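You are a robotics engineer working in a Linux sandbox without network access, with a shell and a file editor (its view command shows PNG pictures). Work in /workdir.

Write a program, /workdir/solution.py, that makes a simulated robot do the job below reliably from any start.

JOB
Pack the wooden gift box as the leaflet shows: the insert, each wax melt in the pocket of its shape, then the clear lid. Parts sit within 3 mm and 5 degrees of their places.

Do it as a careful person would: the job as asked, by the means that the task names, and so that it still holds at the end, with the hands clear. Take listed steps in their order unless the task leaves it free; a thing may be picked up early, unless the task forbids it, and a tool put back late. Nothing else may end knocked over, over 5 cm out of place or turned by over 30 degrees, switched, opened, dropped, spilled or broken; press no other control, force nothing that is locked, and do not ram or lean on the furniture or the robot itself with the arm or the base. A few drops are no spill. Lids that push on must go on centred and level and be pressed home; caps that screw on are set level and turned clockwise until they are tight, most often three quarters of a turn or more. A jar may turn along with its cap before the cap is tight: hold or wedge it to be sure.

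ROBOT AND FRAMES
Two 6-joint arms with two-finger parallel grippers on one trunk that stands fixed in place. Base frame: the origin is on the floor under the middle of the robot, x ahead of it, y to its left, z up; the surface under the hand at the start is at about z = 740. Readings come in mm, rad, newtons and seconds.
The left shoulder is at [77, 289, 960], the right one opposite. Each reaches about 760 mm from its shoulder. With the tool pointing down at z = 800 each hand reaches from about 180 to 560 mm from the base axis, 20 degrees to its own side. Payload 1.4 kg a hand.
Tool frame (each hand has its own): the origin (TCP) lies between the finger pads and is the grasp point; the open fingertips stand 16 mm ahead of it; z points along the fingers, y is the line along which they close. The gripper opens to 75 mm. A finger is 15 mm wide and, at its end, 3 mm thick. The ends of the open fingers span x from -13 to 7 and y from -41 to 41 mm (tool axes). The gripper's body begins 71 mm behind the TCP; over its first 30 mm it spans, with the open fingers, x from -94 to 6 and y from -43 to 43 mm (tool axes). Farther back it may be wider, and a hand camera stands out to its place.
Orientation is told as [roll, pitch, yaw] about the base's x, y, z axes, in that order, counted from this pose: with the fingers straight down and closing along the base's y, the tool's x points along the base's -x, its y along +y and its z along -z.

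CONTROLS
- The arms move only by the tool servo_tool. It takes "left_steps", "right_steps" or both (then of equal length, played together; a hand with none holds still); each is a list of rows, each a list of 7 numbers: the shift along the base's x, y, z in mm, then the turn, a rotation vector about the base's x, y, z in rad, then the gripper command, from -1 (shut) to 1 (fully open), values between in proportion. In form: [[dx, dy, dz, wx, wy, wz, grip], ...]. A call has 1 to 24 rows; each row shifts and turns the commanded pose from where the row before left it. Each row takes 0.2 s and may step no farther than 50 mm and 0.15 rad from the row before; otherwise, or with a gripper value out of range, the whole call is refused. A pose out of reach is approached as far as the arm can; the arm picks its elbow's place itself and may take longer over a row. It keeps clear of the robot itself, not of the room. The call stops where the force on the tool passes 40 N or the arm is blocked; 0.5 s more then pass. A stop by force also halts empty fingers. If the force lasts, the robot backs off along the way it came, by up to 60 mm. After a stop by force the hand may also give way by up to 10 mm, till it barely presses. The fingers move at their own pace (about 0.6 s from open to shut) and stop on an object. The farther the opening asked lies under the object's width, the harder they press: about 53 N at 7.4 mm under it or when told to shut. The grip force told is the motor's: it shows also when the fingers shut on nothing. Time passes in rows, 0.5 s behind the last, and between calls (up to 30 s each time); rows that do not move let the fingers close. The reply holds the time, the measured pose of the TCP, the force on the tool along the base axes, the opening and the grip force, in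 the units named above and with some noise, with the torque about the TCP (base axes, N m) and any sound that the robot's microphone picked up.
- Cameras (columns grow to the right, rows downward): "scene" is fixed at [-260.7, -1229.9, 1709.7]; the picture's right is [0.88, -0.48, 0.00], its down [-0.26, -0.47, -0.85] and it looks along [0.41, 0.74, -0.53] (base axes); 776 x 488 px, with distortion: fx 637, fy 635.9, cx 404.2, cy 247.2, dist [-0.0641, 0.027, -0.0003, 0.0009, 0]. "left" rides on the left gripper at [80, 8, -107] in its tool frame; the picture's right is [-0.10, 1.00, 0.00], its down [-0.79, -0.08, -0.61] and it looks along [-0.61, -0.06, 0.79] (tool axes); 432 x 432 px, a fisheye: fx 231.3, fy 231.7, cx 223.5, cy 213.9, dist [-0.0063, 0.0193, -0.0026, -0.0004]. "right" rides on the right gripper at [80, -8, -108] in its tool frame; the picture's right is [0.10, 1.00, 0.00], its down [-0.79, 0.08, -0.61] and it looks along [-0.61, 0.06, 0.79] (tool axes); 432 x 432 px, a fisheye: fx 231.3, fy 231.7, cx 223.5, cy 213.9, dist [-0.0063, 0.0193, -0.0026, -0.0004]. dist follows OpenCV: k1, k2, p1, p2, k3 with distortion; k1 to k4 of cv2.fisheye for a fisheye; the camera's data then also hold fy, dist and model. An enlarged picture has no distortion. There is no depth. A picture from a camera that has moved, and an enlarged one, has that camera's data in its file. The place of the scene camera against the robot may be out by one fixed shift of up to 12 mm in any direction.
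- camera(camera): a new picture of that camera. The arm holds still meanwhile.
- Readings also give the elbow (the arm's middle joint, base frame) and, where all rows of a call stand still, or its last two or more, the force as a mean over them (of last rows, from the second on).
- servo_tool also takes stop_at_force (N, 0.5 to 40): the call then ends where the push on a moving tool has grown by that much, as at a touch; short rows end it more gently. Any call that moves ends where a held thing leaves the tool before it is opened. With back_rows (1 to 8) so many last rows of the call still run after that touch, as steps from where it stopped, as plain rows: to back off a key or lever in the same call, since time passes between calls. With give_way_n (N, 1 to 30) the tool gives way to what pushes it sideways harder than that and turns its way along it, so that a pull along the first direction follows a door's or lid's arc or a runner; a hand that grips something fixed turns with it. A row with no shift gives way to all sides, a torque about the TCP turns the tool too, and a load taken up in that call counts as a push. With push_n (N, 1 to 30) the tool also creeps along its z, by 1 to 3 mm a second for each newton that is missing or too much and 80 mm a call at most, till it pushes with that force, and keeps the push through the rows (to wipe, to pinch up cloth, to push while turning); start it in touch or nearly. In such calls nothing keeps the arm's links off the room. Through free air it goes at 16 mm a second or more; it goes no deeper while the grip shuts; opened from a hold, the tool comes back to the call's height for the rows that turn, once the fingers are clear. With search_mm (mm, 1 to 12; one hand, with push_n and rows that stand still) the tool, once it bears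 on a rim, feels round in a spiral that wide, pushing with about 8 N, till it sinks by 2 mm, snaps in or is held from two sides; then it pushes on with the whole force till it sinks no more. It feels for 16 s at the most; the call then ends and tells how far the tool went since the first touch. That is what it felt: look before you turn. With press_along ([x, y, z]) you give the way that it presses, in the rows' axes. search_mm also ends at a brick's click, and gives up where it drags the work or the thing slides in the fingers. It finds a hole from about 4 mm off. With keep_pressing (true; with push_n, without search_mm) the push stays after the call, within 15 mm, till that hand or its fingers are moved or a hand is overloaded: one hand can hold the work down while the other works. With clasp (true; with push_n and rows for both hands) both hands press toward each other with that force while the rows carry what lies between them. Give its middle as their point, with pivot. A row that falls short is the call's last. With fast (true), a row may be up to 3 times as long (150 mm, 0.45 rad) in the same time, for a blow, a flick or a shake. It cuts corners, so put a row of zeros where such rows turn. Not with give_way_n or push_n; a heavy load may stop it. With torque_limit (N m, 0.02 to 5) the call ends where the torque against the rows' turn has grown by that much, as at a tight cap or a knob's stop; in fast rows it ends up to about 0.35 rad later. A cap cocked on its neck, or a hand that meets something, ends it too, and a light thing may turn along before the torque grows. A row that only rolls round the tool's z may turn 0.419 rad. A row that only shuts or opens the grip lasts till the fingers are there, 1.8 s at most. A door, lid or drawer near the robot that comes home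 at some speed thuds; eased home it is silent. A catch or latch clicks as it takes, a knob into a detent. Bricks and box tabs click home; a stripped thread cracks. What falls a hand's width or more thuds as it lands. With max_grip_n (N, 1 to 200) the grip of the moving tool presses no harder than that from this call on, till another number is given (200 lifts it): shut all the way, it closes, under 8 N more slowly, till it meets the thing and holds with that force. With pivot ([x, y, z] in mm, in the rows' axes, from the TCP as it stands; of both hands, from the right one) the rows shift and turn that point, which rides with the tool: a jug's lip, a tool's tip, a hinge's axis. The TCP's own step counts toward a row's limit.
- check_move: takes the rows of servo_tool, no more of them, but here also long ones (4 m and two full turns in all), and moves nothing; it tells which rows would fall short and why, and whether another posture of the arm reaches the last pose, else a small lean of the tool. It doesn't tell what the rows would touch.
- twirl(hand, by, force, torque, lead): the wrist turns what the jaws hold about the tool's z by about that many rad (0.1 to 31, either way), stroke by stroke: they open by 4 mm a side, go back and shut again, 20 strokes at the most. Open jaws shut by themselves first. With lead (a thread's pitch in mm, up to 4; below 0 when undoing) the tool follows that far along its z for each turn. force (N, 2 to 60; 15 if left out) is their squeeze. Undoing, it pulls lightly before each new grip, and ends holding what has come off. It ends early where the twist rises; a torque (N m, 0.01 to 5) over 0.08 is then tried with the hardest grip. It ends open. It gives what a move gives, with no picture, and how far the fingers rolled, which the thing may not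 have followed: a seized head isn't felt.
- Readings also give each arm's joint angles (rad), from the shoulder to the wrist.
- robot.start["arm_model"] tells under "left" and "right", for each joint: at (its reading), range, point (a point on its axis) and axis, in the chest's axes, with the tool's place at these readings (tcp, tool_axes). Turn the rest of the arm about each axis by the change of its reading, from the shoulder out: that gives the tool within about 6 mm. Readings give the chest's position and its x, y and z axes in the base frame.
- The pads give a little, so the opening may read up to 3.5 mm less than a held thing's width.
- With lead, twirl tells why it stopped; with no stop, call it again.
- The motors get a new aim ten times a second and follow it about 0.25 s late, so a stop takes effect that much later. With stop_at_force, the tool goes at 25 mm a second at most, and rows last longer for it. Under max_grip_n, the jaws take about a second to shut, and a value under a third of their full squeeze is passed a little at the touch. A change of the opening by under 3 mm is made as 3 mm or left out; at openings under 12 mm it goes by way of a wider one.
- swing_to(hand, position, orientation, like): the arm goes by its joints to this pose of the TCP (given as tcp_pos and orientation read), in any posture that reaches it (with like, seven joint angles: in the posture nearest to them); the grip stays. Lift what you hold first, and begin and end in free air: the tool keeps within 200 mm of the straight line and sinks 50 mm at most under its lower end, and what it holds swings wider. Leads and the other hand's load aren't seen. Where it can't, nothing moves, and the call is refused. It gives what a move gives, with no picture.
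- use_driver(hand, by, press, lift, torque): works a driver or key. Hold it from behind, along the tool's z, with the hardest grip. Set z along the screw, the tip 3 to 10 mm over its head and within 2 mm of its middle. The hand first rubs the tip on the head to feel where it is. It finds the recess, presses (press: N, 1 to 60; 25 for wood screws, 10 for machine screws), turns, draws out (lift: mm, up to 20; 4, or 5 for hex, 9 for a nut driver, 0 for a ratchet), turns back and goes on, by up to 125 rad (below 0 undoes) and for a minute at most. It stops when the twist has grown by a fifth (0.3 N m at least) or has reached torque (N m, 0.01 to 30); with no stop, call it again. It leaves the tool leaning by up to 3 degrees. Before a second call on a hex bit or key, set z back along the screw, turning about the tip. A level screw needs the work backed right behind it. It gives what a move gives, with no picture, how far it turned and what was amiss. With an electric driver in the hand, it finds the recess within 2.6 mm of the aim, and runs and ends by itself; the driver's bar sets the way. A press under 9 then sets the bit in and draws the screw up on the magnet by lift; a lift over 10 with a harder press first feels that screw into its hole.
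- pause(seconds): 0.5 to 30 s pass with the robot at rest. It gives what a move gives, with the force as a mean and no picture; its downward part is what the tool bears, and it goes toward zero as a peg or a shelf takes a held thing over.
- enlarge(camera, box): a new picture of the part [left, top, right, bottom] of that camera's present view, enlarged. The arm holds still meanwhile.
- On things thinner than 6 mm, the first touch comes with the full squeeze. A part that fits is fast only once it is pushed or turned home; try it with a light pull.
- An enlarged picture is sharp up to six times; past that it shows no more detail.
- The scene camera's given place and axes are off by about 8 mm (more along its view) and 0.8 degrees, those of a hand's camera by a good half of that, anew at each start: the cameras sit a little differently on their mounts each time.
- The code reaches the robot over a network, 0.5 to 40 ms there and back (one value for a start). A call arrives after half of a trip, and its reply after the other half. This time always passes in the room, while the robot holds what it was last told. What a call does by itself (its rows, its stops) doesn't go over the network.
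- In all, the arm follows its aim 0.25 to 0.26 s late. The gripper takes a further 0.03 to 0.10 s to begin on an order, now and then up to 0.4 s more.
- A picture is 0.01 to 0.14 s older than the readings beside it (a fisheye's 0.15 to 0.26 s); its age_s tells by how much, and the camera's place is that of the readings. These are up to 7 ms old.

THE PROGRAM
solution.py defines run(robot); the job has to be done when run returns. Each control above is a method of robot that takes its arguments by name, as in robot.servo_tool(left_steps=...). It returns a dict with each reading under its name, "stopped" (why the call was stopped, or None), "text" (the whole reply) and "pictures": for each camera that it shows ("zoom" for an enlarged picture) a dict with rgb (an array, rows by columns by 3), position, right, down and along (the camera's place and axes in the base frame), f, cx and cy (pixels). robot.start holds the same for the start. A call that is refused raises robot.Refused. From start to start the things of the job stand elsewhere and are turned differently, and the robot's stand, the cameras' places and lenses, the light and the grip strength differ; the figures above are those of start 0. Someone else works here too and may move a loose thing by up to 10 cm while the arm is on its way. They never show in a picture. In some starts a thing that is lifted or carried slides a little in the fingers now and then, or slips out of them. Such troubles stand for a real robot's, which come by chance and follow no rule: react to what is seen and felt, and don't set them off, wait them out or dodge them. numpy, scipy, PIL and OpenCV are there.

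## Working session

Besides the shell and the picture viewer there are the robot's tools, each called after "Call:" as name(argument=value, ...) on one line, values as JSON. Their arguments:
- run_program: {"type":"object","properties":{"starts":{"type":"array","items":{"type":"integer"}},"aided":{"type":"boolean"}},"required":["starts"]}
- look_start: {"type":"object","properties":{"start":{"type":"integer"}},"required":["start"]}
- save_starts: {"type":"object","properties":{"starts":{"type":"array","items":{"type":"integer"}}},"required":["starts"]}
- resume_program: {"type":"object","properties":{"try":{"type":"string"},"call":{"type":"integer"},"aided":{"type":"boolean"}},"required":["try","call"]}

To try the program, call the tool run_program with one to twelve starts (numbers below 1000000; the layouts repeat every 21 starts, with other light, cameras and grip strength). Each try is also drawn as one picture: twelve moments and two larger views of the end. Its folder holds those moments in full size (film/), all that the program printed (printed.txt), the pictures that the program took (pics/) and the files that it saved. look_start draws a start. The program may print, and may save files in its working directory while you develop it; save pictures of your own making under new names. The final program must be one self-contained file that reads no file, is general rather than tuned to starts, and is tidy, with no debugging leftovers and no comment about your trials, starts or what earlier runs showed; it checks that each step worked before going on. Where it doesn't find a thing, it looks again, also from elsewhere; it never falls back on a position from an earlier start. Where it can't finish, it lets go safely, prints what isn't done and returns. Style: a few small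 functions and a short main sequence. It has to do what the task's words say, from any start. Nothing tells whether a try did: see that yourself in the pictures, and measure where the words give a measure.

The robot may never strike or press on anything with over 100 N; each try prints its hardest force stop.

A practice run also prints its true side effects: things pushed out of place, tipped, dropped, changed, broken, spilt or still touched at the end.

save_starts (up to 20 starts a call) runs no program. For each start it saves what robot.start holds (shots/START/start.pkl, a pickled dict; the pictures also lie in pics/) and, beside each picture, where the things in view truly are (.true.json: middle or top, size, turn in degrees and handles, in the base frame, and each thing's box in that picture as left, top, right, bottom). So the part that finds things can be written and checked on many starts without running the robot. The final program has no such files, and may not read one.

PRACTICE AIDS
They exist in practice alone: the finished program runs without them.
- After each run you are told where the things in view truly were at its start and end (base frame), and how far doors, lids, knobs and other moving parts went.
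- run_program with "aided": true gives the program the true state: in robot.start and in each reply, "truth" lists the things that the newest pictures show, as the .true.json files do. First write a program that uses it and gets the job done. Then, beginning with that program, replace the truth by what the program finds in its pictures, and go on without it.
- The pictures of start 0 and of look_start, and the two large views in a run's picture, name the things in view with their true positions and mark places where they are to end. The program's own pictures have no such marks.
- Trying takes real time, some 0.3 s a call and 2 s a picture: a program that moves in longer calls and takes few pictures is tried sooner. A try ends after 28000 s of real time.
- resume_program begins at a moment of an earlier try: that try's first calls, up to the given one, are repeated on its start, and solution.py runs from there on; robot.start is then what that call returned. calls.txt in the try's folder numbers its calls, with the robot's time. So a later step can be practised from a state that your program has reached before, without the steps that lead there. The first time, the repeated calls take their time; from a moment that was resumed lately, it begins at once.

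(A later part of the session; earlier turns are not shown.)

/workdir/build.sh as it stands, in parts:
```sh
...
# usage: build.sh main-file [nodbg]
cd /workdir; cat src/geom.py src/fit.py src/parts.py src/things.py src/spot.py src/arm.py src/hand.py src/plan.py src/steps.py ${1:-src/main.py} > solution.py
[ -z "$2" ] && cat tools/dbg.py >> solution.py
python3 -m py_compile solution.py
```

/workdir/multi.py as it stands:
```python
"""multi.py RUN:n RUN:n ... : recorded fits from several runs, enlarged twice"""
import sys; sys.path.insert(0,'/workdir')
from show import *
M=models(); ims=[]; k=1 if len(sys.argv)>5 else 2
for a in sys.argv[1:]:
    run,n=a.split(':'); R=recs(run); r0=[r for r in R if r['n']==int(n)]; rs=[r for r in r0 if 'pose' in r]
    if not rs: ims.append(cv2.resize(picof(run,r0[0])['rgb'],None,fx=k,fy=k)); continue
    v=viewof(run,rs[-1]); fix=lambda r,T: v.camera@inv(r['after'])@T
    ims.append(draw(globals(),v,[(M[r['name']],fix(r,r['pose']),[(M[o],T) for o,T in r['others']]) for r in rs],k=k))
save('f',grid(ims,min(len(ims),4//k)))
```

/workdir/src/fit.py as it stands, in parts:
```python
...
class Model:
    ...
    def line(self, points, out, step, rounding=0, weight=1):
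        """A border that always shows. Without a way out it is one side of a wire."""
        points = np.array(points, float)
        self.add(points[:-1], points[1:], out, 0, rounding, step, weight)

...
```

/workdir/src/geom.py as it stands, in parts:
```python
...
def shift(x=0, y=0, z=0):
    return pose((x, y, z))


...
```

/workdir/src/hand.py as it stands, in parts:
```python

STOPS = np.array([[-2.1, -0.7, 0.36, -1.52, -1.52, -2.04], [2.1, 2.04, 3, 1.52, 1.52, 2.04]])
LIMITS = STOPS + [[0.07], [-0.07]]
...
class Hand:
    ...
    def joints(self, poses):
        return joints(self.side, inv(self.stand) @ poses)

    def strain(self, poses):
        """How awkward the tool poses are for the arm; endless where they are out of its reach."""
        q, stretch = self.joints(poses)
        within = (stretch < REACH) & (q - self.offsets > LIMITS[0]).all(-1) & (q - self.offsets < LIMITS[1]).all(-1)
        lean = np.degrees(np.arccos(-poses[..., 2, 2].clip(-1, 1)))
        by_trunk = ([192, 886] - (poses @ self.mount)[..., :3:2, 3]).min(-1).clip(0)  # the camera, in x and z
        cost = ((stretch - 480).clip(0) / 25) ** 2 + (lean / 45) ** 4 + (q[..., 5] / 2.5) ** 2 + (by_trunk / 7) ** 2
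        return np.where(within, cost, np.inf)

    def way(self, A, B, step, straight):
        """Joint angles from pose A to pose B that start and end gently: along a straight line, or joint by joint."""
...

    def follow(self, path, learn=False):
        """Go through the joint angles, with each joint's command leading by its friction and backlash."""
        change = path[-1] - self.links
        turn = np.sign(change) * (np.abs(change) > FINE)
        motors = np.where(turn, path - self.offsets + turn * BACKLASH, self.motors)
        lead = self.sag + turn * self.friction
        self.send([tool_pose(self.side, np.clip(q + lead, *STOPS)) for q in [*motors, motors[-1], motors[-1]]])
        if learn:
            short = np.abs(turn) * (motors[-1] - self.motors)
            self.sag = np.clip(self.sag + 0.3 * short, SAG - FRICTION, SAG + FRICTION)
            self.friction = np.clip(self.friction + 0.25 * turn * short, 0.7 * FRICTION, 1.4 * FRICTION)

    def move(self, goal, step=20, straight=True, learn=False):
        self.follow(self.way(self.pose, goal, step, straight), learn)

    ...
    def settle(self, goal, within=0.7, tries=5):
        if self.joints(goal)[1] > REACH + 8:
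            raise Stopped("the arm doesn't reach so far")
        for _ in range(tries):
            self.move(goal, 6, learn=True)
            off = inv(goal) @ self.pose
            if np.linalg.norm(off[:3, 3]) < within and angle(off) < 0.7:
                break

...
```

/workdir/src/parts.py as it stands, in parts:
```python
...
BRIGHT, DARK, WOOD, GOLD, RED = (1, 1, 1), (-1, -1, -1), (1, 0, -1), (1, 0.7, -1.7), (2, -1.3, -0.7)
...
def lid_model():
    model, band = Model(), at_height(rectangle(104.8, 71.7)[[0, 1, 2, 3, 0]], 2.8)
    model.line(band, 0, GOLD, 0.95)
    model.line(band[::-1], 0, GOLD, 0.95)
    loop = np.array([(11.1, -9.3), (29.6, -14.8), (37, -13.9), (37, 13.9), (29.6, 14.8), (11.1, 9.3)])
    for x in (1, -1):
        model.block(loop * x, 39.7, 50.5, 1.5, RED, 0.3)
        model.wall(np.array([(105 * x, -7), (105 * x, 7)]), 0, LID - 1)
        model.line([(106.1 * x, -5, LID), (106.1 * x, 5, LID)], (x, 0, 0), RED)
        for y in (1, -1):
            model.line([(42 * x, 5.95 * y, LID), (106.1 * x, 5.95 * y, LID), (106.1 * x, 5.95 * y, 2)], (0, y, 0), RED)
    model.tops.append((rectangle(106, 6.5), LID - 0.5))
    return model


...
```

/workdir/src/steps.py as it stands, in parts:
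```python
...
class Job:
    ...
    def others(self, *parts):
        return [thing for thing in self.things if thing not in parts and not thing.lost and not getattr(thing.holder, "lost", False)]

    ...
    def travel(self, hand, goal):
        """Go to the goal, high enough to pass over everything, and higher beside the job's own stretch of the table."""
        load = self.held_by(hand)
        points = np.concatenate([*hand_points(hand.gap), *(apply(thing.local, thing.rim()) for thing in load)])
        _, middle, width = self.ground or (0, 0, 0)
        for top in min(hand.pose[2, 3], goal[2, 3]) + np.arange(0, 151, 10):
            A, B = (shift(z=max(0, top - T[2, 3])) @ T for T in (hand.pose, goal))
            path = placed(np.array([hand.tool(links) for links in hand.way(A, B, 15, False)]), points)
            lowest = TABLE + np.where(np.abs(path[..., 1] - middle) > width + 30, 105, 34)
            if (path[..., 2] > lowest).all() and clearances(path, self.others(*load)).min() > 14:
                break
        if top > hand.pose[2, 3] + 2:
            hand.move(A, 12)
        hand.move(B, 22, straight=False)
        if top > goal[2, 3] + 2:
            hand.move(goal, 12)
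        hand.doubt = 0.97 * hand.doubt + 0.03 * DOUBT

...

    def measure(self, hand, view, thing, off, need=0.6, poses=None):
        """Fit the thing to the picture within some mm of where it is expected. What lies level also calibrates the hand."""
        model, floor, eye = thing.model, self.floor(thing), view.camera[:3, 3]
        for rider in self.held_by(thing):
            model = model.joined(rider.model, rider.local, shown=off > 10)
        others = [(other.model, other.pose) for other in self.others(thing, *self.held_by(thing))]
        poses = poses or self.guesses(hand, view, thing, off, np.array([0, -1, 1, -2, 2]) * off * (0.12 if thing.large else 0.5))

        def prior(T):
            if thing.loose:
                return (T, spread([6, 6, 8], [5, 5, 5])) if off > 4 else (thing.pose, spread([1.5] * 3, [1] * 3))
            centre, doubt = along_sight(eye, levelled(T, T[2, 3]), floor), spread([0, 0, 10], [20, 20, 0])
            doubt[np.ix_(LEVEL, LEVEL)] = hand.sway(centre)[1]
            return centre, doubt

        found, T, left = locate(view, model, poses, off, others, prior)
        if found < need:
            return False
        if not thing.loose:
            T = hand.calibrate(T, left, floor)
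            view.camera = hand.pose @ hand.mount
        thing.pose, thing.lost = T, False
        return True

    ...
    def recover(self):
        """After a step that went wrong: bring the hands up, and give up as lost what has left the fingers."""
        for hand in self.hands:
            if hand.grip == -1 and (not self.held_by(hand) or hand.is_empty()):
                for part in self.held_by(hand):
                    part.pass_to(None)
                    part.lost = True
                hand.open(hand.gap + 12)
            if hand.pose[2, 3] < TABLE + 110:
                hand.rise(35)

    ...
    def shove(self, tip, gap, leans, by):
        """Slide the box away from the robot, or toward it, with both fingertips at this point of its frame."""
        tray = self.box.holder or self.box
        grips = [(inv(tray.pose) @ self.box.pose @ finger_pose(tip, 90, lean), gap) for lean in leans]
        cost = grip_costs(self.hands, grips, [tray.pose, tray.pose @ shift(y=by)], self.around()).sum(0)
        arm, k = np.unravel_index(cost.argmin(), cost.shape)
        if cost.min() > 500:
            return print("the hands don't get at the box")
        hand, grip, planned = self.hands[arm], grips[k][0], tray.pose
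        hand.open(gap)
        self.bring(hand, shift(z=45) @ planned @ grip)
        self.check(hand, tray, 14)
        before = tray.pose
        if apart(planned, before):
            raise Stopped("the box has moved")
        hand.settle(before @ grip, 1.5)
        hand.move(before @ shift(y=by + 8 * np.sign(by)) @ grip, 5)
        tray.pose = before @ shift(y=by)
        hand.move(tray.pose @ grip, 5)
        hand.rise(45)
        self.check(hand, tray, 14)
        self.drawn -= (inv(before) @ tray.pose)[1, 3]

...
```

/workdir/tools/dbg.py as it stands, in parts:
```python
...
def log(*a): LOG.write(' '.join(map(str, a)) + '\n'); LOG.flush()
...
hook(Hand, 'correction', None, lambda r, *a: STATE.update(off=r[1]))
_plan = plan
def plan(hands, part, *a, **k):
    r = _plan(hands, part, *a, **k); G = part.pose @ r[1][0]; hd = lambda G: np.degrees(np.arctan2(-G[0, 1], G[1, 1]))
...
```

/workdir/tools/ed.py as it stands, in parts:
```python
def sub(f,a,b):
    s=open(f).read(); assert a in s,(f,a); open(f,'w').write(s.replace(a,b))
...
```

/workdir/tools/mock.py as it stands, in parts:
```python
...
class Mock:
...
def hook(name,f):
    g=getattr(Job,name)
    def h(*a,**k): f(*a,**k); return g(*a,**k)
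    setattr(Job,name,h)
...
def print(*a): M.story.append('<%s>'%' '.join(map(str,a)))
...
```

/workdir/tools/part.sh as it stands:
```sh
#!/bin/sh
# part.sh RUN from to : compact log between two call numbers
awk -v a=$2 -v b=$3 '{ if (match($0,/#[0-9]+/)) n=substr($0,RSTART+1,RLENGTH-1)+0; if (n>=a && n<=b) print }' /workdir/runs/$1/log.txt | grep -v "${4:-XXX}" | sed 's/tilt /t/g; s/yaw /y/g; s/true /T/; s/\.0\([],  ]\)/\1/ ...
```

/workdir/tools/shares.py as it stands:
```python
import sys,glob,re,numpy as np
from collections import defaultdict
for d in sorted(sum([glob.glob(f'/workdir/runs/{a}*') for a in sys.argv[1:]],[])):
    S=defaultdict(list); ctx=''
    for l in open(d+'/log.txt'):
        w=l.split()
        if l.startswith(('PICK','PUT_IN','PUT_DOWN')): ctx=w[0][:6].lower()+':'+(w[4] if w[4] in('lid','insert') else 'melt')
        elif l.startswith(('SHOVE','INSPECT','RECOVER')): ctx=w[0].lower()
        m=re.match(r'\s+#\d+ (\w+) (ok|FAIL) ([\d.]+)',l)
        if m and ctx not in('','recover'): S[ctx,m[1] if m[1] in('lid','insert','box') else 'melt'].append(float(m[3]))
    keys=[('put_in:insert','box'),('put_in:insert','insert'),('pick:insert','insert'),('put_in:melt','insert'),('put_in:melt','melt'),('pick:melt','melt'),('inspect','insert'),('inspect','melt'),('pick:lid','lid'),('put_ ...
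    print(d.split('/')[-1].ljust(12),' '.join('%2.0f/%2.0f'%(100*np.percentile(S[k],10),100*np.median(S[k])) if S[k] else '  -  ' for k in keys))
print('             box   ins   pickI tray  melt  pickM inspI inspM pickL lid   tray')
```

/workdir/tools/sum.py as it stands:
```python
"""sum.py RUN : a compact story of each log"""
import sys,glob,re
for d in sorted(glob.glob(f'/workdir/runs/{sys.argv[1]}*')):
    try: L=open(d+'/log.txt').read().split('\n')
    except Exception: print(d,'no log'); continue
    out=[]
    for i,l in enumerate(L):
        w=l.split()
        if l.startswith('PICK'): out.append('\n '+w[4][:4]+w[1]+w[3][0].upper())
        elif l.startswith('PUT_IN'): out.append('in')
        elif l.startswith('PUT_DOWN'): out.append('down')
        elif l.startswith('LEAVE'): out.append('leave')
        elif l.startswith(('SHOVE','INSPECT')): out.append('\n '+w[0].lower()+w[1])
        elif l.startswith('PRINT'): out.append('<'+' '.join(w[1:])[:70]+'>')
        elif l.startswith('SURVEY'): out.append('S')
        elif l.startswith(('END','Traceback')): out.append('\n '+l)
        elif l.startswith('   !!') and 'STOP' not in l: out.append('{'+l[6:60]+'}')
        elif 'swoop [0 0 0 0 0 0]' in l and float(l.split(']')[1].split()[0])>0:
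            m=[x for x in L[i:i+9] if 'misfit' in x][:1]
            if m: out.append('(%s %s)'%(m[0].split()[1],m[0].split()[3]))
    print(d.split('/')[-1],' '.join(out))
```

```bash
cd /workdir && cp -r src /tmp/src_028 && PYTHONPATH=tools python3 - <<'E'
from ed import *
sub('src/parts.py','''    model.line(band, 0, GOLD, 0.95)
    model.line(band[::-1], 0, GOLD, 0.95)''','''    for way in (1, -1):
        model.line(band[::way], 0, GOLD, 0.95, 0.55)''')
sub('src/steps.py','def measure(self, hand, view, thing, off, need=0.6, poses=None):','def measure(self, hand, view, thing, off, need=None, poses=None):')
sub('src/steps.py','if found < need:','if found < (need or (0.53 if thing.large else 0.6)):')
sub('src/steps.py','''        _, middle, width = self.ground or (0, 0, 0)
''','''        _, middle, width = self.ground or (0, 0, 0)
        room = 38 if any(thing.large for thing in load) else 20
''')
sub('src/steps.py','self.others(*load)).min() > 14','self.others(*load)).min() > room')
sub('src/steps.py','shift(y=by + 8 * np.sign(by))','shift(y=by + 14 * np.sign(by))')
sub('src/steps.py','''        for hand in self.hands:
            if hand.grip == -1 and''','''        self.inspected = False
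        for hand in self.hands:
            if hand.grip == -1 and''')
sub('src/hand.py','((stretch - 480).clip(0) / 25) ** 2','((stretch - 475).clip(0) / 22) ** 2')
sub('src/hand.py','''STOPS = np.array([[-2.1, -0.7, 0.36,''','''STOPS = np.array([[-2.1, -0.7, 0.49,''')
sub('src/hand.py','REACH + 8','REACH + 5')
sub('src/hand.py','''    def follow(self, path, learn=False):
        """Go through the joint angles, with each joint's command leading by its friction and backlash."""''','''    def follow(self, path, learn=False, high=False):
        """Go through the joint angles, with each joint's command leading by its friction and backlash.

        To stay high, the shoulder gets no lead downward: at speed it needs none."""''')
sub('src/hand.py','''        lead = self.sag + turn * self.friction
''','''        lead = self.sag + turn * self.friction
        lead[1] = min(lead[1], 0) if high else lead[1]
''')
sub('src/hand.py','self.follow(self.way(self.pose, goal, step, straight), learn)','self.follow(self.way(self.pose, goal, step, straight), learn, not straight)')
sub('tools/dbg.py','_plan = plan\n','''hook(Job, 'travel', None, lambda r, job, h, goal: log('  travel', h.side[0], (h.pose - goal)[:3, 3], 'stretch %.0f' % h.joints(goal)[1]))
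hook(Job, 'shove', lambda job, tip, gap, leans, by: log('  by', by))
_plan = plan
''')
E
./build.sh && python3 tools/mock.py 1 5 10 12 2>&1 | tail -30
```

```text
5 184 SS shove-40 insR48 staR45 hexL45 heaL42 triR33 squL36 droL30 shove-90 lidL33 shove129 {hit lid}
10 162 SSSS insR21 staR21 hexL30 heaL27 triR24 squR15 droR24 lidL33
12 174 SSSS insR18 staR24 hexR27 heaR36 triR18 squR18 droL30 lidL21 v lidR36
```

Call:
run_program(starts=[31,33,21,22,23,25,26,28], aided=true)

```text
start 31: the program ran to its end; ended at 776 s after 508 calls; force stops 0; side effects: none; picture: runs/030_start31/film.png
truly, at the start (base frame, mm): cream box insert middle [517.0, -240.0, 754.0], turned 7.0 degrees; pink heart wax melt middle [353.0, -196.0, 751.0], turned -100.0 degrees; orange hexagon wax melt middle [349.0, 251.0, 751.0], turned 29.0 degrees; yellow star wax melt middle [397.0, -81.0, 751.0], turned 119.0 degrees; blue drop wax melt middle [301.0, -305.0, 751.0], turned 23.0 degrees; green square wax melt middle [306.0, -34.0, 751.0], turned 83.0 degrees; purple triangle wax melt middle [310.0, 185.0, 751.0], turned 33.0 degrees; clear ribboned lid middle [504.0, 180.0, 767.0], turned 5.0 degrees; wooden gift box middle [518.0, -25.0, 749.0], turned -90.0 degrees; mould funnel middle [373.0, 365.0, 754.0], turned -80.0 degrees; pink mould half middle [478.0, 370.0, 786.0], turned -70.0 degrees; yellow mould band middle [343.0, 465.0, 746.0], turned -99.0 degrees
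truly, at the end (base frame, mm): cream box insert middle [512.0, -27.0, 760.0], turned -90.0 degrees; pink heart wax melt middle [541.0, 35.0, 761.0], turned -89.0 degrees; orange hexagon wax melt middle [543.0, -26.0, 761.0], turned 31.0 degrees; yellow star wax melt middle [541.0, -90.0, 761.0], turned 126.0 degrees; blue drop wax melt middle [481.0, 35.0, 761.0], turned -90.0 degrees; green square wax melt middle [479.0, -28.0, 761.0], turned 0.0 degrees; purple triangle wax melt middle [477.0, -86.0, 761.0], turned 30.0 degrees; clear ribboned lid middle [512.0, -27.0, 773.0], turned -90.0 degrees; mould funnel middle [373.0, 365.0, 754.0], turned -80.0 degrees; yellow mould band middle [343.0, 465.0, 746.0], turned -99.0 degrees; pink mould half middle [478.0, 370.0, 786.0], turned -70.0 degrees; red mould band middle [343.0, 565.0, 746.0], turned -85.0 degrees; steel mould foot middle [458.0, 515.0, 757.0], turned -90.0 degrees; blue mould band middle [373.0, 665.0, 746.0], turned -78.0 degrees; pink mould half middle [478.0, 655.0, 786.0], turned 75.0 degrees; pin stand middle [463.0, 750.0, 767.0], turned -90.0 degrees
the triangle isn't where it was

start 33: the program ran to its end; ended at 751 s after 486 calls; force stops 0; side effects: none; picture: runs/030_start33/film.png
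truly, at the start (base frame, mm): cream box insert middle [519.0, -292.0, 754.0], turned -14.0 degrees; pink heart wax melt middle [453.0, -93.0, 751.0], turned -149.0 degrees; orange hexagon wax melt middle [403.0, 73.0, 751.0], turned -72.0 degrees; yellow star wax melt middle [342.0, 6.0, 751.0], turned -165.0 degrees; blue drop wax melt middle [391.0, -60.0, 751.0], turned 82.0 degrees; green square wax melt middle [364.0, -313.0, 751.0], turned 80.0 degrees; purple triangle wax melt middle [354.0, 146.0, 751.0], turned 60.0 degrees; clear ribboned lid middle [552.0, 153.0, 767.0], turned -2.0 degrees; wooden gift box middle [568.0, -75.0, 749.0], turned -90.0 degrees; mould funnel middle [423.0, 315.0, 754.0], turned -80.0 degrees; pink mould half middle [528.0, 320.0, 786.0], turned -70.0 degrees; yellow mould band middle [393.0, 415.0, 746.0], turned -99.0 degrees; leaflet middle [782.0, -75.0, 873.0], turned -90.0 degrees
truly, at the end (base frame, mm): cream box insert middle [568.0, -77.0, 760.0], turned -90.0 degrees; pink heart wax melt middle [598.0, -15.0, 761.0], turned -90.0 degrees; orange hexagon wax melt middle [600.0, -78.0, 761.0], turned -88.0 degrees; yellow star wax melt middle [600.0, -141.0, 761.0], turned -161.0 degrees; blue drop wax melt middle [537.0, -16.0, 761.0], turned -91.0 degrees; green square wax melt middle [535.0, -78.0, 761.0], turned 91.0 degrees; purple triangle wax melt middle [534.0, -137.0, 761.0], turned 30.0 degrees; clear ribboned lid middle [569.0, -76.0, 773.0], turned -90.0 degrees; yellow mould band middle [393.0, 415.0, 746.0], turned -99.0 degrees; mould funnel middle [423.0, 315.0, 754.0], turned -80.0 degrees; red mould band middle [393.0, 515.0, 746.0], turned -85.0 degrees; pink mould half middle [528.0,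 320.0, 786.0], turned -70.0 degrees; steel mould foot middle [508.0, 465.0, 757.0], turned -90.0 degrees; blue mould band middle [423.0, 615.0, 746.0], turned -78.0 degrees; pink mould half middle [528.0, 605.0, 786.0], turned 75.0 degrees; pin stand middle [513.0, 700.0, 767.0], turned -90.0 degrees
the square isn't where it was

start 21: the program ran to its end; ended at 751 s after 484 calls; force stops 0; side effects: none; picture: runs/030_start21/film.png
truly, at the start (base frame, mm): cream box insert middle [518.0, -296.0, 754.0], turned -5.0 degrees; pink heart wax melt middle [434.0, -168.0, 751.0], turned 159.0 degrees; orange hexagon wax melt middle [388.0, 204.0, 751.0], turned -90.0 degrees; yellow star wax melt middle [366.0, 34.0, 751.0], turned -151.0 degrees; blue drop wax melt middle [416.0, -91.0, 751.0], turned -172.0 degrees; green square wax melt middle [349.0, -142.0, 751.0], turned -12.0 degrees; purple triangle wax melt middle [452.0, -22.0, 751.0], turned 25.0 degrees; clear ribboned lid middle [527.0, 157.0, 767.0], turned -90.0 degrees; mould funnel middle [423.0, 315.0, 754.0], turned -80.0 degrees; pink mould half middle [528.0, 320.0, 786.0], turned -70.0 degrees; wooden gift box middle [568.0, -75.0, 749.0], turned -90.0 degrees; yellow mould band middle [393.0, 415.0, 746.0], turned -99.0 degrees
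truly, at the end (base frame, mm): cream box insert middle [550.0, -76.0, 760.0], turned -90.0 degrees; pink heart wax melt middle [581.0, -15.0, 761.0], turned -91.0 degrees; orange hexagon wax melt middle [581.0, -77.0, 761.0], turned -90.0 degrees; yellow star wax melt middle [583.0, -140.0, 761.0], turned -162.0 degrees; blue drop wax melt middle [520.0, -14.0, 761.0], turned -92.0 degrees; green square wax melt middle [519.0, -75.0, 761.0], turned 0.0 degrees; purple triangle wax melt middle [516.0, -135.0, 761.0], turned 30.0 degrees; clear ribboned lid middle [550.0, -76.0, 773.0], turned 90.0 degrees; yellow mould band middle [393.0, 415.0, 746.0], turned -99.0 degrees; mould funnel middle [423.0, 315.0, 754.0], turned -80.0 degrees; red mould band middle [393.0, 515.0, 746.0], turned -85.0 degrees; pink mould half middle [528.0, 320.0, 786.0], turned -70.0 degrees; steel mould foot middle [508.0, 465.0, 757.0], turned -90.0 degrees; blue mould band middle [423.0, 615.0, 746.0], turned -78.0 degrees; pink mould half middle [528.0, 605.0, 786.0], turned 75.0 degrees; pin stand middle [513.0, 700.0, 767.0], turned -90.0 degrees

start 22: the program ran to its end; ended at 517 s after 360 calls; force stops 0; side effects: none; picture: runs/030_start22/film.png
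truly, at the start (base frame, mm): cream box insert middle [515.0, -271.0, 754.0], turned -2.0 degrees; pink heart wax melt middle [311.0, 11.0, 751.0], turned -24.0 degrees; orange hexagon wax melt middle [343.0, 131.0, 751.0], turned 179.0 degrees; yellow star wax melt middle [388.0, 18.0, 751.0], turned 54.0 degrees; blue drop wax melt middle [372.0, -93.0, 751.0], turned 18.0 degrees; green square wax melt middle [366.0, -290.0, 751.0], turned 154.0 degrees; purple triangle wax melt middle [362.0, -212.0, 751.0], turned 86.0 degrees; clear ribboned lid middle [498.0, 144.0, 767.0], turned -5.0 degrees; wooden gift box middle [518.0, -75.0, 749.0], turned -90.0 degrees; mould funnel middle [373.0, 315.0, 754.0], turned -80.0 degrees; pink mould half middle [478.0, 320.0, 786.0], turned -70.0 degrees; yellow mould band middle [343.0, 415.0, 746.0], turned -99.0 degrees
truly, at the end (base frame, mm): cream box insert middle [513.0, -78.0, 760.0], turned -91.0 degrees; pink heart wax melt middle [545.0, -17.0, 761.0], turned -89.0 degrees; orange hexagon wax melt middle [545.0, -78.0, 761.0], turned 150.0 degrees; yellow star wax melt middle [542.0, -139.0, 761.0], turned 54.0 degrees; blue drop wax melt middle [483.0, -16.0, 761.0], turned -92.0 degrees; green square wax melt middle [480.0, -78.0, 761.0], turned -180.0 degrees; purple triangle wax melt middle [478.0, -137.0, 761.0], turned 29.0 degrees; clear ribboned lid middle [513.0, -78.0, 773.0], turned -91.0 degrees; yellow mould band middle [343.0, 415.0, 746.0], turned -99.0 degrees; mould funnel middle [373.0, 315.0, 754.0], turned -80.0 degrees; red mould band middle [343.0, 515.0, 746.0], turned -85.0 degrees; pink mould half middle [478.0, 320.0, 786.0], turned -70.0 degrees; steel mould foot middle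 [458.0, 465.0, 757.0], turned -90.0 degrees; blue mould band middle [373.0, 615.0, 746.0], turned -78.0 degrees; pink mould half middle [478.0, 605.0, 786.0], turned 75.0 degrees; pin stand middle [463.0, 700.0, 767.0], turned -90.0 degrees

start 23: the program ran to its end; ended at 772 s after 504 calls; force stops 0; side effects: none; picture: runs/030_start23/film.png
truly, at the start (base frame, mm): cream box insert middle [547.0, -131.0, 754.0], turned -5.0 degrees; pink heart wax melt middle [411.0, 86.0, 751.0], turned 62.0 degrees; orange hexagon wax melt middle [346.0, 340.0, 751.0], turned -91.0 degrees; yellow star wax melt middle [433.0, 172.0, 751.0], turned 171.0 degrees; blue drop wax melt middle [363.0, -90.0, 751.0], turned -29.0 degrees; green square wax melt middle [357.0, -173.0, 751.0], turned -92.0 degrees; purple triangle wax melt middle [333.0, 218.0, 751.0], turned -79.0 degrees; clear ribboned lid middle [511.0, 289.0, 767.0], turned 2.0 degrees; wooden gift box middle [568.0, 75.0, 749.0], turned -90.0 degrees; mould funnel middle [423.0, 465.0, 754.0], turned -80.0 degrees; pink mould half middle [528.0, 470.0, 786.0], turned -70.0 degrees
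truly, at the end (base frame, mm): cream box insert middle [562.0, 77.0, 760.0], turned -90.0 degrees; pink heart wax melt middle [592.0, 139.0, 761.0], turned -90.0 degrees; orange hexagon wax melt middle [595.0, 76.0, 761.0], turned -152.0 degrees; yellow star wax melt middle [592.0, 14.0, 761.0], turned 127.0 degrees; blue drop wax melt middle [531.0, 139.0, 761.0], turned -87.0 degrees; green square wax melt middle [529.0, 77.0, 761.0], turned 0.0 degrees; purple triangle wax melt middle [533.0, 15.0, 761.0], turned -90.0 degrees; clear ribboned lid middle [562.0, 77.0, 773.0], turned -90.0 degrees; mould funnel middle [423.0, 465.0, 754.0], turned -80.0 degrees; yellow mould band middle [393.0, 565.0, 746.0], turned -99.0 degrees; pink mould half middle [528.0, 470.0, 786.0], turned -70.0 degrees; red mould band middle [393.0, 665.0, 746.0], turned -85.0 degrees; steel mould foot middle [508.0, 615.0, 757.0], turned -90.0 degrees
the arm doesn't reach so far
the star isn't where it was

start 25: the program ran to its end; ended at 578 s after 380 calls; force stops 0; side effects: none; picture: runs/030_start25/film.png
truly, at the start (base frame, mm): cream box insert middle [560.0, -256.0, 754.0], turned -1.0 degrees; pink heart wax melt middle [433.0, -77.0, 751.0], turned -119.0 degrees; orange hexagon wax melt middle [356.0, -74.0, 751.0], turned 60.0 degrees; yellow star wax melt middle [340.0, 120.0, 751.0], turned -105.0 degrees; blue drop wax melt middle [367.0, -220.0, 751.0], turned 124.0 degrees; green square wax melt middle [421.0, -151.0, 751.0], turned -76.0 degrees; purple triangle wax melt middle [439.0, 44.0, 751.0], turned -153.0 degrees; clear ribboned lid middle [512.0, 210.0, 767.0], turned -7.0 degrees; yellow mould band middle [393.0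, 465.0, 746.0], turned -99.0 degrees; mould funnel middle [423.0, 365.0, 754.0], turned -80.0 degrees; red mould band middle [393.0, 565.0, 746.0], turned -85.0 degrees; pink mould half middle [528.0, 370.0, 786.0], turned -70.0 degrees; steel mould foot middle [508.0, 515.0, 757.0], turned -90.0 degrees; blue mould band middle [423.0, 665.0, 746.0], turned -78.0 degrees; pink mould half middle [528.0, 655.0, 786.0], turned 75.0 degrees; wooden gift box middle [568.0, -25.0, 749.0], turned -90.0 degrees
truly, at the end (base frame, mm): cream box insert middle [462.0, -2.0, 760.0], turned -73.0 degrees; pink heart wax melt middle [474.0, 67.0, 761.0], turned -73.0 degrees; orange hexagon wax melt middle [493.0, 8.0, 761.0], turned 46.0 degrees; yellow star wax melt middle [513.0, -55.0, 761.0], turned -145.0 degrees; blue drop wax melt middle [416.0, 48.0, 761.0], turned -72.0 degrees; green square wax melt middle [432.0, -12.0, 761.0], turned -71.0 degrees; purple triangle wax melt middle [450.0, -75.0, 761.0], turned 167.0 degrees; clear ribboned lid middle [462.0, -1.0, 773.0], turned -73.0 degrees; mould funnel middle [423.0, 365.0, 754.0], turned -80.0 degrees; yellow mould band middle [393.0, 465.0, 746.0], turned -99.0 degrees; red mould band middle [393.0, 565.0, 746.0], turned -85.0 degrees; pink mould half middle [528.0, 370.0, 786.0], turned -70.0 degrees; steel mould foot middle [508.0, 515.0, 757.0], turned -90.0 degrees; blue mould band middle [423.0, 665.0, 746.0], turned -78.0 degrees; pink mould half middle [528.0, 655.0, 786.0], turned 75.0 degrees
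the heart has moved

start 26: the program ran to its end; ended at 842 s after 533 calls; force stops 0; side effects: none; picture: runs/030_start26/film.png
truly, at the start (base frame, mm): cream box insert middle [576.0, -174.0, 754.0], turned 1.0 degrees; pink heart wax melt middle [518.0, -65.0, 751.0], turned 177.0 degrees; orange hexagon wax melt middle [469.0, 232.0, 751.0], turned -32.0 degrees; yellow star wax melt middle [486.0, 51.0, 751.0], turned 85.0 degrees; blue drop wax melt middle [524.0, 126.0, 751.0], turned -87.0 degrees; green square wax melt middle [431.0, -170.0, 751.0], turned 78.0 degrees; purple triangle wax melt middle [450.0, -18.0, 751.0], turned 21.0 degrees; clear ribboned lid middle [644.0, 262.0, 767.0], turned 16.0 degrees; mould funnel middle [523.0, 415.0, 754.0], turned -80.0 degrees; wooden gift box middle [668.0, 25.0, 749.0], turned -90.0 degrees
truly, at the end (base frame, mm): cream box insert middle [662.0, 17.0, 760.0], turned -92.0 degrees; pink heart wax melt middle [694.0, 78.0, 761.0], turned -92.0 degrees; orange hexagon wax melt middle [694.0, 16.0, 761.0], turned -31.0 degrees; yellow star wax melt middle [691.0, -45.0, 761.0], turned 52.0 degrees; blue drop wax melt middle [633.0, 80.0, 761.0], turned -92.0 degrees; green square wax melt middle [630.0, 18.0, 761.0], turned 87.0 degrees; purple triangle wax melt middle [627.0, -41.0, 761.0], turned 29.0 degrees; clear ribboned lid middle [665.0, 19.0, 773.0], turned -92.0 degrees; mould funnel middle [523.0, 415.0, 754.0], turned -80.0 degrees; yellow mould band middle [493.0, 515.0, 746.0], turned -99.0 degrees; red mould band middle [493.0, 615.0, 746.0], turned -85.0 degrees; pink mould half middle [628.0, 420.0, 786.0], turned -70.0 degrees; steel mould foot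 middle [608.0, 565.0, 757.0], turned -90.0 degrees
the star didn't sink home

start 28: the program ran to its end; ended at 862 s after 506 calls; force stops 0; side effects: none; picture: runs/030_start28/film.png
truly, at the start (base frame, mm): cream box insert middle [598.0, -239.0, 754.0], turned 11.0 degrees; pink heart wax melt middle [402.0, 169.0, 751.0], turned -140.0 degrees; orange hexagon wax melt middle [415.0, 63.0, 751.0], turned 148.0 degrees; yellow star wax melt middle [447.0, 262.0, 751.0], turned 173.0 degrees; blue drop wax melt middle [503.0, -121.0, 751.0], turned -109.0 degrees; green square wax melt middle [413.0, -108.0, 751.0], turned -172.0 degrees; purple triangle wax melt middle [475.0, -17.0, 751.0], turned -88.0 degrees; clear ribboned lid middle [609.0, 205.0, 767.0], turned -4.0 degrees; wooden gift box middle [618.0, -25.0, 749.0], turned -90.0 degrees; mould funnel middle [473.0, 365.0, 754.0], turned -80.0 degrees; pink mould half middle [578.0, 370.0, 786.0], turned -70.0 degrees
truly, at the end (base frame, mm): cream box insert middle [616.0, -24.0, 760.0], turned -89.0 degrees; pink heart wax melt middle [646.0, 38.0, 761.0], turned -89.0 degrees; orange hexagon wax melt middle [648.0, -24.0, 761.0], turned 153.0 degrees; yellow star wax melt middle [647.0, -87.0, 761.0], turned 128.0 degrees; blue drop wax melt middle [586.0, 38.0, 761.0], turned -91.0 degrees; green square wax melt middle [584.0, -25.0, 761.0], turned -179.0 degrees; purple triangle wax melt middle [589.0, -86.0, 761.0], turned -89.0 degrees; clear ribboned lid middle [618.0, -23.0, 773.0], turned -89.0 degrees; yellow mould band middle [443.0, 465.0, 746.0], turned -99.0 degrees; mould funnel middle [473.0, 365.0, 754.0], turned -80.0 degrees; red mould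 band middle [443.0, 565.0, 746.0], turned -85.0 degrees; pink mould half middle [578.0, 370.0, 786.0], turned -70.0 degrees; steel mould foot middle [558.0, 515.0, 757.0], turned -90.0 degrees; blue mould band middle [473.0, 665.0, 746.0], turned -78.0 degrees; pink mould half middle [578.0, 655.0, 786.0], turned 75.0 degrees
stopped in row 7 (right hand): the held thing left the tool; the commanded pose is now the measured one
stopped in row 7 (left hand): the held thing left the tool; the commanded pose is now the measured one
```

```bash
cd /workdir && python3 tools/sum.py 030 | tr -d '\n' | sed 's/030_/\n030_/g; s/leave//g; s/  */ /g'; echo; python3 tools/shares.py 030; grep -h travel runs/030*/log.txt | python3 -c "
import sys,re,numpy as np
a=np.array([[float(x) for x in re.findall(r'-?\d+\.?\d*',l)] for l in sys.stdin])
print(len(a),np.percentile(a[:,2],[0,1,10,50,90,100]),np.percentile(np.hypot(a[:,0],a[:,1]),[50,90,99,100]),np.percentile(a[:,3],[50,90,99,100]))"
```

```text
030_start21 S S S inse#24R in (3.0 5.5) star#69R in (0.6 6.1) hexa#112R down hexa#145R in (0.9 5.4) hear#177R down hear#211R in (0.4 2.1) tria#253R in (0.3 3.7) squa#302R in (0.9 4.3) drop#338R in (0.7 -0.2) inspect#385 shove#395 lid#407L down lid#440R in (1.8 5.4) END calls 484 sim 751 cpu 76
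030_start22 S S S S inse#34R in (3.2 4.3) star#70R in (0.7 -0.3) hexa#99R in (0.2 5.7) hear#133R in (1.2 5.7) tria#169R in (1.1 1.9) squa#210R in (1.0 2.0) drop#259R in (0.5 2.8) inspect#307 lid#318L in (2.1 5.4) END calls 360 sim 517 cpu 59
030_start23 S S inse#22R in <#54 the arm doesn't reach so far> down inse#64L in (1.6 5.7) star#111L <#125 the star isn't where it was> S star#131L in (0.9 4.3) hexa#166L down hexa#193L in (0.8 6.3) hear#218L down hear#245L down hear#270L in (0.3 3.3) tria#319L down tria#341L in (0.7 3.4) squa#371L in (1.0 2.5) drop#413L in (1.5 -0.4) inspect#452 lid#464L in (1.4 1.6) END calls 504 sim 772 cpu 84
030_start25 S S S S inse#38R in (5.0 14.0) (3.0 8.1) star#85R in (0.9 6.5) hexa#116R in (0.7 5.5) hear#146L <#153 the heart has moved> hear#154L in (0.7 5.4) tria#188R in (0.1 0.6) squa#222R in (0.8 1.8) drop#263R in (1.5 2.6) shove#311 inspect#325 lid#335L in (0.3 3.7) END calls 380 sim 578 cpu 71
030_start26 S S S S S shove#34 inse#44R in (5.4 12.7) (3.4 8.3) star#103R down star#127R in (0.7 7.6) <#166 the star didn't sink home> in (0.7 2.7) hexa#183L in (1.8 6.1) (0.6 -0.0) hear#230L in (0.5 6.1) tria#268R in (0.5 -0.3) squa#312L down squa#355L in (0.8 3.4) drop#405L in (0.4 5.7) shove#450 inspect#460 shove#470 lid#480L in (1.8 1.5) shove#513 END calls 533 sim 842 cpu 90
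030_start28 S S S S S inse#36R down inse#76R in <#95 stopped in row 7 (right hand): the held thing left the tool; the c> S inse#102R in (1.2 4.0) star#135L down star#166R in (1.0 1.3) hexa#198R in (0.7 0.2) hear#228L down <#251 stopped in row 7 (left hand): the held thing left the tool; the c> S hear#259L in (0.6 3.1) tria#289R in (0.2 5.5) squa#326R in (0.8 2.8) drop#361L in (0.9 -0.1) shove#408 inspect#424 shove#434 lid#445L in (1.6 4.3) shove#486 END calls 506 sim 862 cpu 90
030_start31 S S S S S inse#52R in (3.9 12.5) (2.0 3.1) star#109R in (1.8 6.9) (1.8 7.3) (1.1 2.7) hexa#154L in (0.8 0.3) hear#205R in (0.5 2.2) tria#252R <#260 the triangle isn't where it was> S tria#269R down tria#310R in (0.8 0.4) squa#346R in (1.3 2.4) drop#396R in (0.7 5.8) inspect#450 lid#460L in (1.5 4.1) END calls 508 sim 776 cpu 90
030_start33 S S S S inse#31R in (2.3 2.0) star#75R in (0.2 1.5) hexa#114R in (0.9 6.5) hear#144R down hear#174L in (0.5 4.5) tria#210R in (0.6 0.9) squa#252R <#259 the square isn't where it was> S squa#263R in (0.9 0.3) drop#293R down drop#321R down drop#359R in (0.8 0.3) shove#391 inspect#404 lid#414L in (3.1 12.9) (1.6 6.0) shove#464 END calls 486 sim 751 cpu 83
030_start21  85/90 82/83 83/86 80/88 88/93 76/93 80/82 83/92 79/84 77/82 70/73
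030_start22  89/95 79/80 80/82 79/90 93/95 82/94 78/82 80/89 83/85 84/85 68/72
030_start23  49/82 72/76 75/78 79/89 86/95 75/91 81/82 75/88 81/82 86/86 68/73
030_start25  86/90 72/74 72/80 81/91 91/95 83/94 80/82 74/84 84/86 81/85 70/82
030_start26  78/82 69/71 79/80 84/91 74/92 71/85 79/81 80/94 81/84 83/85 70/76
030_start28  75/83 73/75 77/83 82/90 86/93 78/89 82/82 72/85 77/81 79/81 72/75
030_start31  90/92 81/82 81/84 81/88 91/95 60/93 79/81 76/88 82/83 87/88 48/71
030_start33  82/90 76/77 76/78 82/90 87/94 55/90 76/80 78/86 82/84 80/82 72/78
             box   ins   pickI tray  melt  pickM inspI inspM pickL lid   tray
281 [-55.4  -12.88  -3.1    2.6    9.7   20.3 ] [ 2.25610283  5.6302753  10.13176969 48.4294332 ] [413. 487. 510. 529.]
```

```bash
cd /workdir && tools/part.sh 030_start23 20 64 swoop | grep -v SURVEY; echo; tools/part.sh 030_start25 305 326 swoop; grep -n travel runs/030*/log.txt | awk -F'[][]' '{split($2,a," "); if (a[3]<-9) print}'
```

```text
 #20 hexagon ok 0.79(9) f1266 [346.9 338.8 740.5] y30.7 t0 T[346, 340] z740 y-91 t0
 #21 triangle ok 0.95(4) f1406 [333.3 214.3 740.4] y42.8 t0 T[333, 218] z740 y-79 t0
 #22 square ok 0.97(4) f1237 [ 370.3 -178.7 740.1] y-1.7 t0 T[357, -173] z740 y-92 t0
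 plan right width 31 lean 45 head 87>3 
PICK #22 t21 right insert 
 travel l [-0.5 0.1 4.2] stretch 334
 travel r [ 3.3 -1.1 1.7] stretch 435
 #30 insert ok 0.76(9) f230 [ 548.9 -132.6 739.1] y-7.7 t0.5 T[547, -131] z740 y-5 t0
 settle x2 [-0.9 -0. 0.5] 0.5deg F [-0.3 -0.3 1.4]
 #33 insert ok 0.75(7) f230 [ 551. -132.7 740.8] y-7.4 t0.4 T[547, -131] z740 y-5 t0
 settle x5 [1.2 0.1 0.7] 0.3deg F [-2.7 0.5 -0.4]
 #39 insert ok 0.80(7) f230 [ 548.8 -132.4 739.6] y-8 t0.1 T[547, -131] z740 y-5 t0
 settle x3 [-0.2 0.3 0.4] 0.2deg F [-1.6 -0.4 0.6]
 #43 insert ok 0.79(7) f230 [ 547.6 -132.8 739.5] y-8.3 t0.2 T[545, -130] z740 y-6 t0
 shut gap 29.6 53.0
 #46 insert ok 0.74(7) f230 [ 543. -131.9 756.2] y-9.3 t0.8 T[542, -130] z756 y-6 t1
 plan right width 29 lean 45 head 82>4 
PUT_IN #46 t61 right insert 
 travel r [-4. -2.8 -6. ] stretch 497
 #53 insert ok 0.71(7) f230 [569.9 73.8 791.3] y-87.3 t1.3 T[567, 69] z777 y-84 t5
 #53 box FAIL 0.42(9) f230 [574.4 77. 739.9] y-87.4 t0.1 T[568, 75] z740 y-90 t0
 #54 box ok 0.56(9) f230 [576.3 79. 740.2] y-94.7 t0.1 T[568, 75] z740 y-90 t0
 misfit 24.1 39.4 47.5 [ 7. -5. 43.4] [-1.4 -1.5 8. ]
PRINT #54 the arm doesn't reach so far
RECOVER #54 t81
 plan right width 29 lean 42 head 4>1 via [ 474.4 -143. 740. ] y-90 t0.0
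PUT_DOWN #56 t86 right insert 
 travel r [-4.9 -1.7 -4.5] stretch 278
 #59 insert ok 0.69(9) f230 [ 468.6 -145. 770. ] y-89.8 t1.3 T[468, -147] z761 y-87 t3
 settle x2 [4. 1.2 3.1] 1.0deg F [-3.5 -2.4 3.5]
 #64 insert ok 0.81(9) f230 [ 478.4 -142.2 740. ] y-89.6 t0.2 T[479, -142] z740 y-87 t0
 plan left width 31 lean 30 head 0>-5 
PICK #64 t100 left insert 
 travel r [-3.4 2.3 1.1] stretch 345
 travel l [ 4.1 -4.2 15. ] stretch 482

 #306 drop ok 0.95(2) f417 [538.9 41.3 764.4] y-90.7 t1.2 T[538, 36] z764 y-89 t1
 #306 insert ok 0.93(2) f417 [568.1 -23.5 746.3] y-91 t0 T[565, -26] z746 y-90 t0
 misfit 2.9 13.7 14.3 [-2.2 1.7 14. ] [0.6 1. 0.3]
 #308 drop ok 0.90(2) f417 [534.5 39.2 752.4] y-90.6 t0.7 T[534, 35] z752 y-89 t1
 #308 insert ok 0.91(2) f417 [566.5 -24.2 746.1] y-90.7 t0.1 T[565, -27] z746 y-90 t0
 misfit 1.5 2.3 2.6 [-1.1 -0.9 2.4] [-0.4 0.5 0.2]
LEAVE #308 t454 right drop
 #310 drop ok 0.85(2) f416 [534.3 37.9 749.5] y-90.8 t0.1 T[534, 35] z750 y-90 t0
 #310 insert ok 0.92(2) f416 [566. -24.3 745.9] y-90.7 t0.1 T[565, -27] z746 y-90 t0
 misfit 0.5 -0.4 -0.3 [ 0.2 -0.5 -0.3] [ 0.1 0.1 -0.1]
 by -20
SHOVE #311 t458 
 travel r [ 0.7 0.8 -0.7] stretch 484
 #316 insert ok 0.76(9) f230 [567.9 -25.6 746.3] y-90.4 t0.2 T[565, -27] z746 y-90 t0
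 settle x5 [0.5 0.4 0.7] 0.3deg F [0.4 0.7 2.7]
 #325 insert ok 0.80(9) f230 [556.2 -25.5 745. ] y-91.4 t0.1 T[554, -26] z746 y-91 t0
INSPECT #325 t485
 travel r [2.8 3.8 5.6] stretch 477
runs/030_start23/log.txt:418:  travel l [ -3.9   3.1 -16. ] stretch 501
runs/030_start25/log.txt:382:  travel l [ -4.1   1.  -12.1] stretch 509
runs/030_start26/log.txt:464:  travel l [ -4.1   2.5 -10.1] stretch 494
runs/030_start28/log.txt:26:  travel l [-41.6  16.9 -51.6] stretch 518
runs/030_start31/log.txt:42:  travel l [-45.   17.9 -55.4] stretch 529
runs/030_start33/log.txt:444:  travel r [ -4.7  -3.1 -10.8] stretch 314
```

```bash
cd /workdir && tools/part.sh 030_start25 326 380 'swoop\|settle' | cut -c1-110 | sed -n '1,3p;9,30p'; python3 multi.py 030_start23:53 030_start23:54
```

```text
 #327 insert ok 0.84(9) f230 [557.1 -27.7 745.5] y-90.9 t0.1 T[554, -26] z746 y-91 t0
 #328 insert ok 0.79(7) f352 [557.6 -26.9 745.5] y-91.2 t0.2 T[554, -26] z746 y-91 t0
 #329 box ok 0.91(2) f291 [558.7 -26.5 739.9] y-91.2 t0.2 T[555, -25] z740 y-91 t0
 #335 drop ok 0.96(2) f1126 [527.4 35.2 749. ] y-90.6 t0.5 T[525, 36] z750 y-90 t0
 plan left width 18 lean 45 head -11>-91 
PICK #335 t488 left lid 
 travel r [2.7 0.7 5.3] stretch 334
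 travel l [ 3. -0.4 8.4] stretch 304
 #342 lid ok 0.85(9) f230 [513.3 210.8 739.9] y172.5 t0.1 T[512, 210] z740 y-7 t0
 #346 lid ok 0.86(2) f230 [511.2 211.4 739.2] y172.7 t0.1 T[512, 210] z740 y-7 t0
 #348 lid ok 0.84(7) f230 [511.6 211.3 739.6] y172.7 t0.3 T[512, 210] z740 y-7 t0
 shut gap 17.7 31.7
 #351 lid ok 0.87(2) f230 [504.2 213.3 755.8] y172.4 t1 T[505, 212] z753 y-7 t2
 plan left width 18 lean 43 head -7>-91 
PUT_IN #351 t522 left lid 
 travel l [ -4.1 1. -12.1] stretch 509
 #356 lid ok 0.85(7) f230 [553.2 -25.1 785.4] y88.8 t1.4 T[549, -25] z784 y-91 t2
 #356 insert ok 0.83(9) f230 [558.7 -27.6 745.2] y-91.6 t0.2 T[554, -26] z746 y-91 t0
 misfit 7.8 38.8 43.1 [ 1.4 6.8 41. ] [ 1.2 -0.3 0.4]
 #360 lid ok 0.81(7) f230 [564.5 -28.8 772.1] y88.3 t1.3 T[561, -29] z773 y-91 t1
 #360 insert ok 0.83(7) f230 [556.3 -26.3 744.8] y-91 t0.1 T[554, -26] z746 y-91 t0
 misfit 8.7 25.4 31.3 [-3.2 -6.8 28.4] [-1.4 0.6 -0.6]
 #364 lid ok 0.85(7) f230 [560.2 -27.9 762.6] y88.9 t0.4 T[555, -26] z757 y-91 t1
 #364 insert ok 0.82(7) f230 [560.6 -27.8 747.2] y-91.4 t0.3 T[554, -26] z746 y-91 t0
 misfit 2.6 12.6 15.4 [ 0.4 1.6 14. ] [ 0.9 -0.1 0.4]
```

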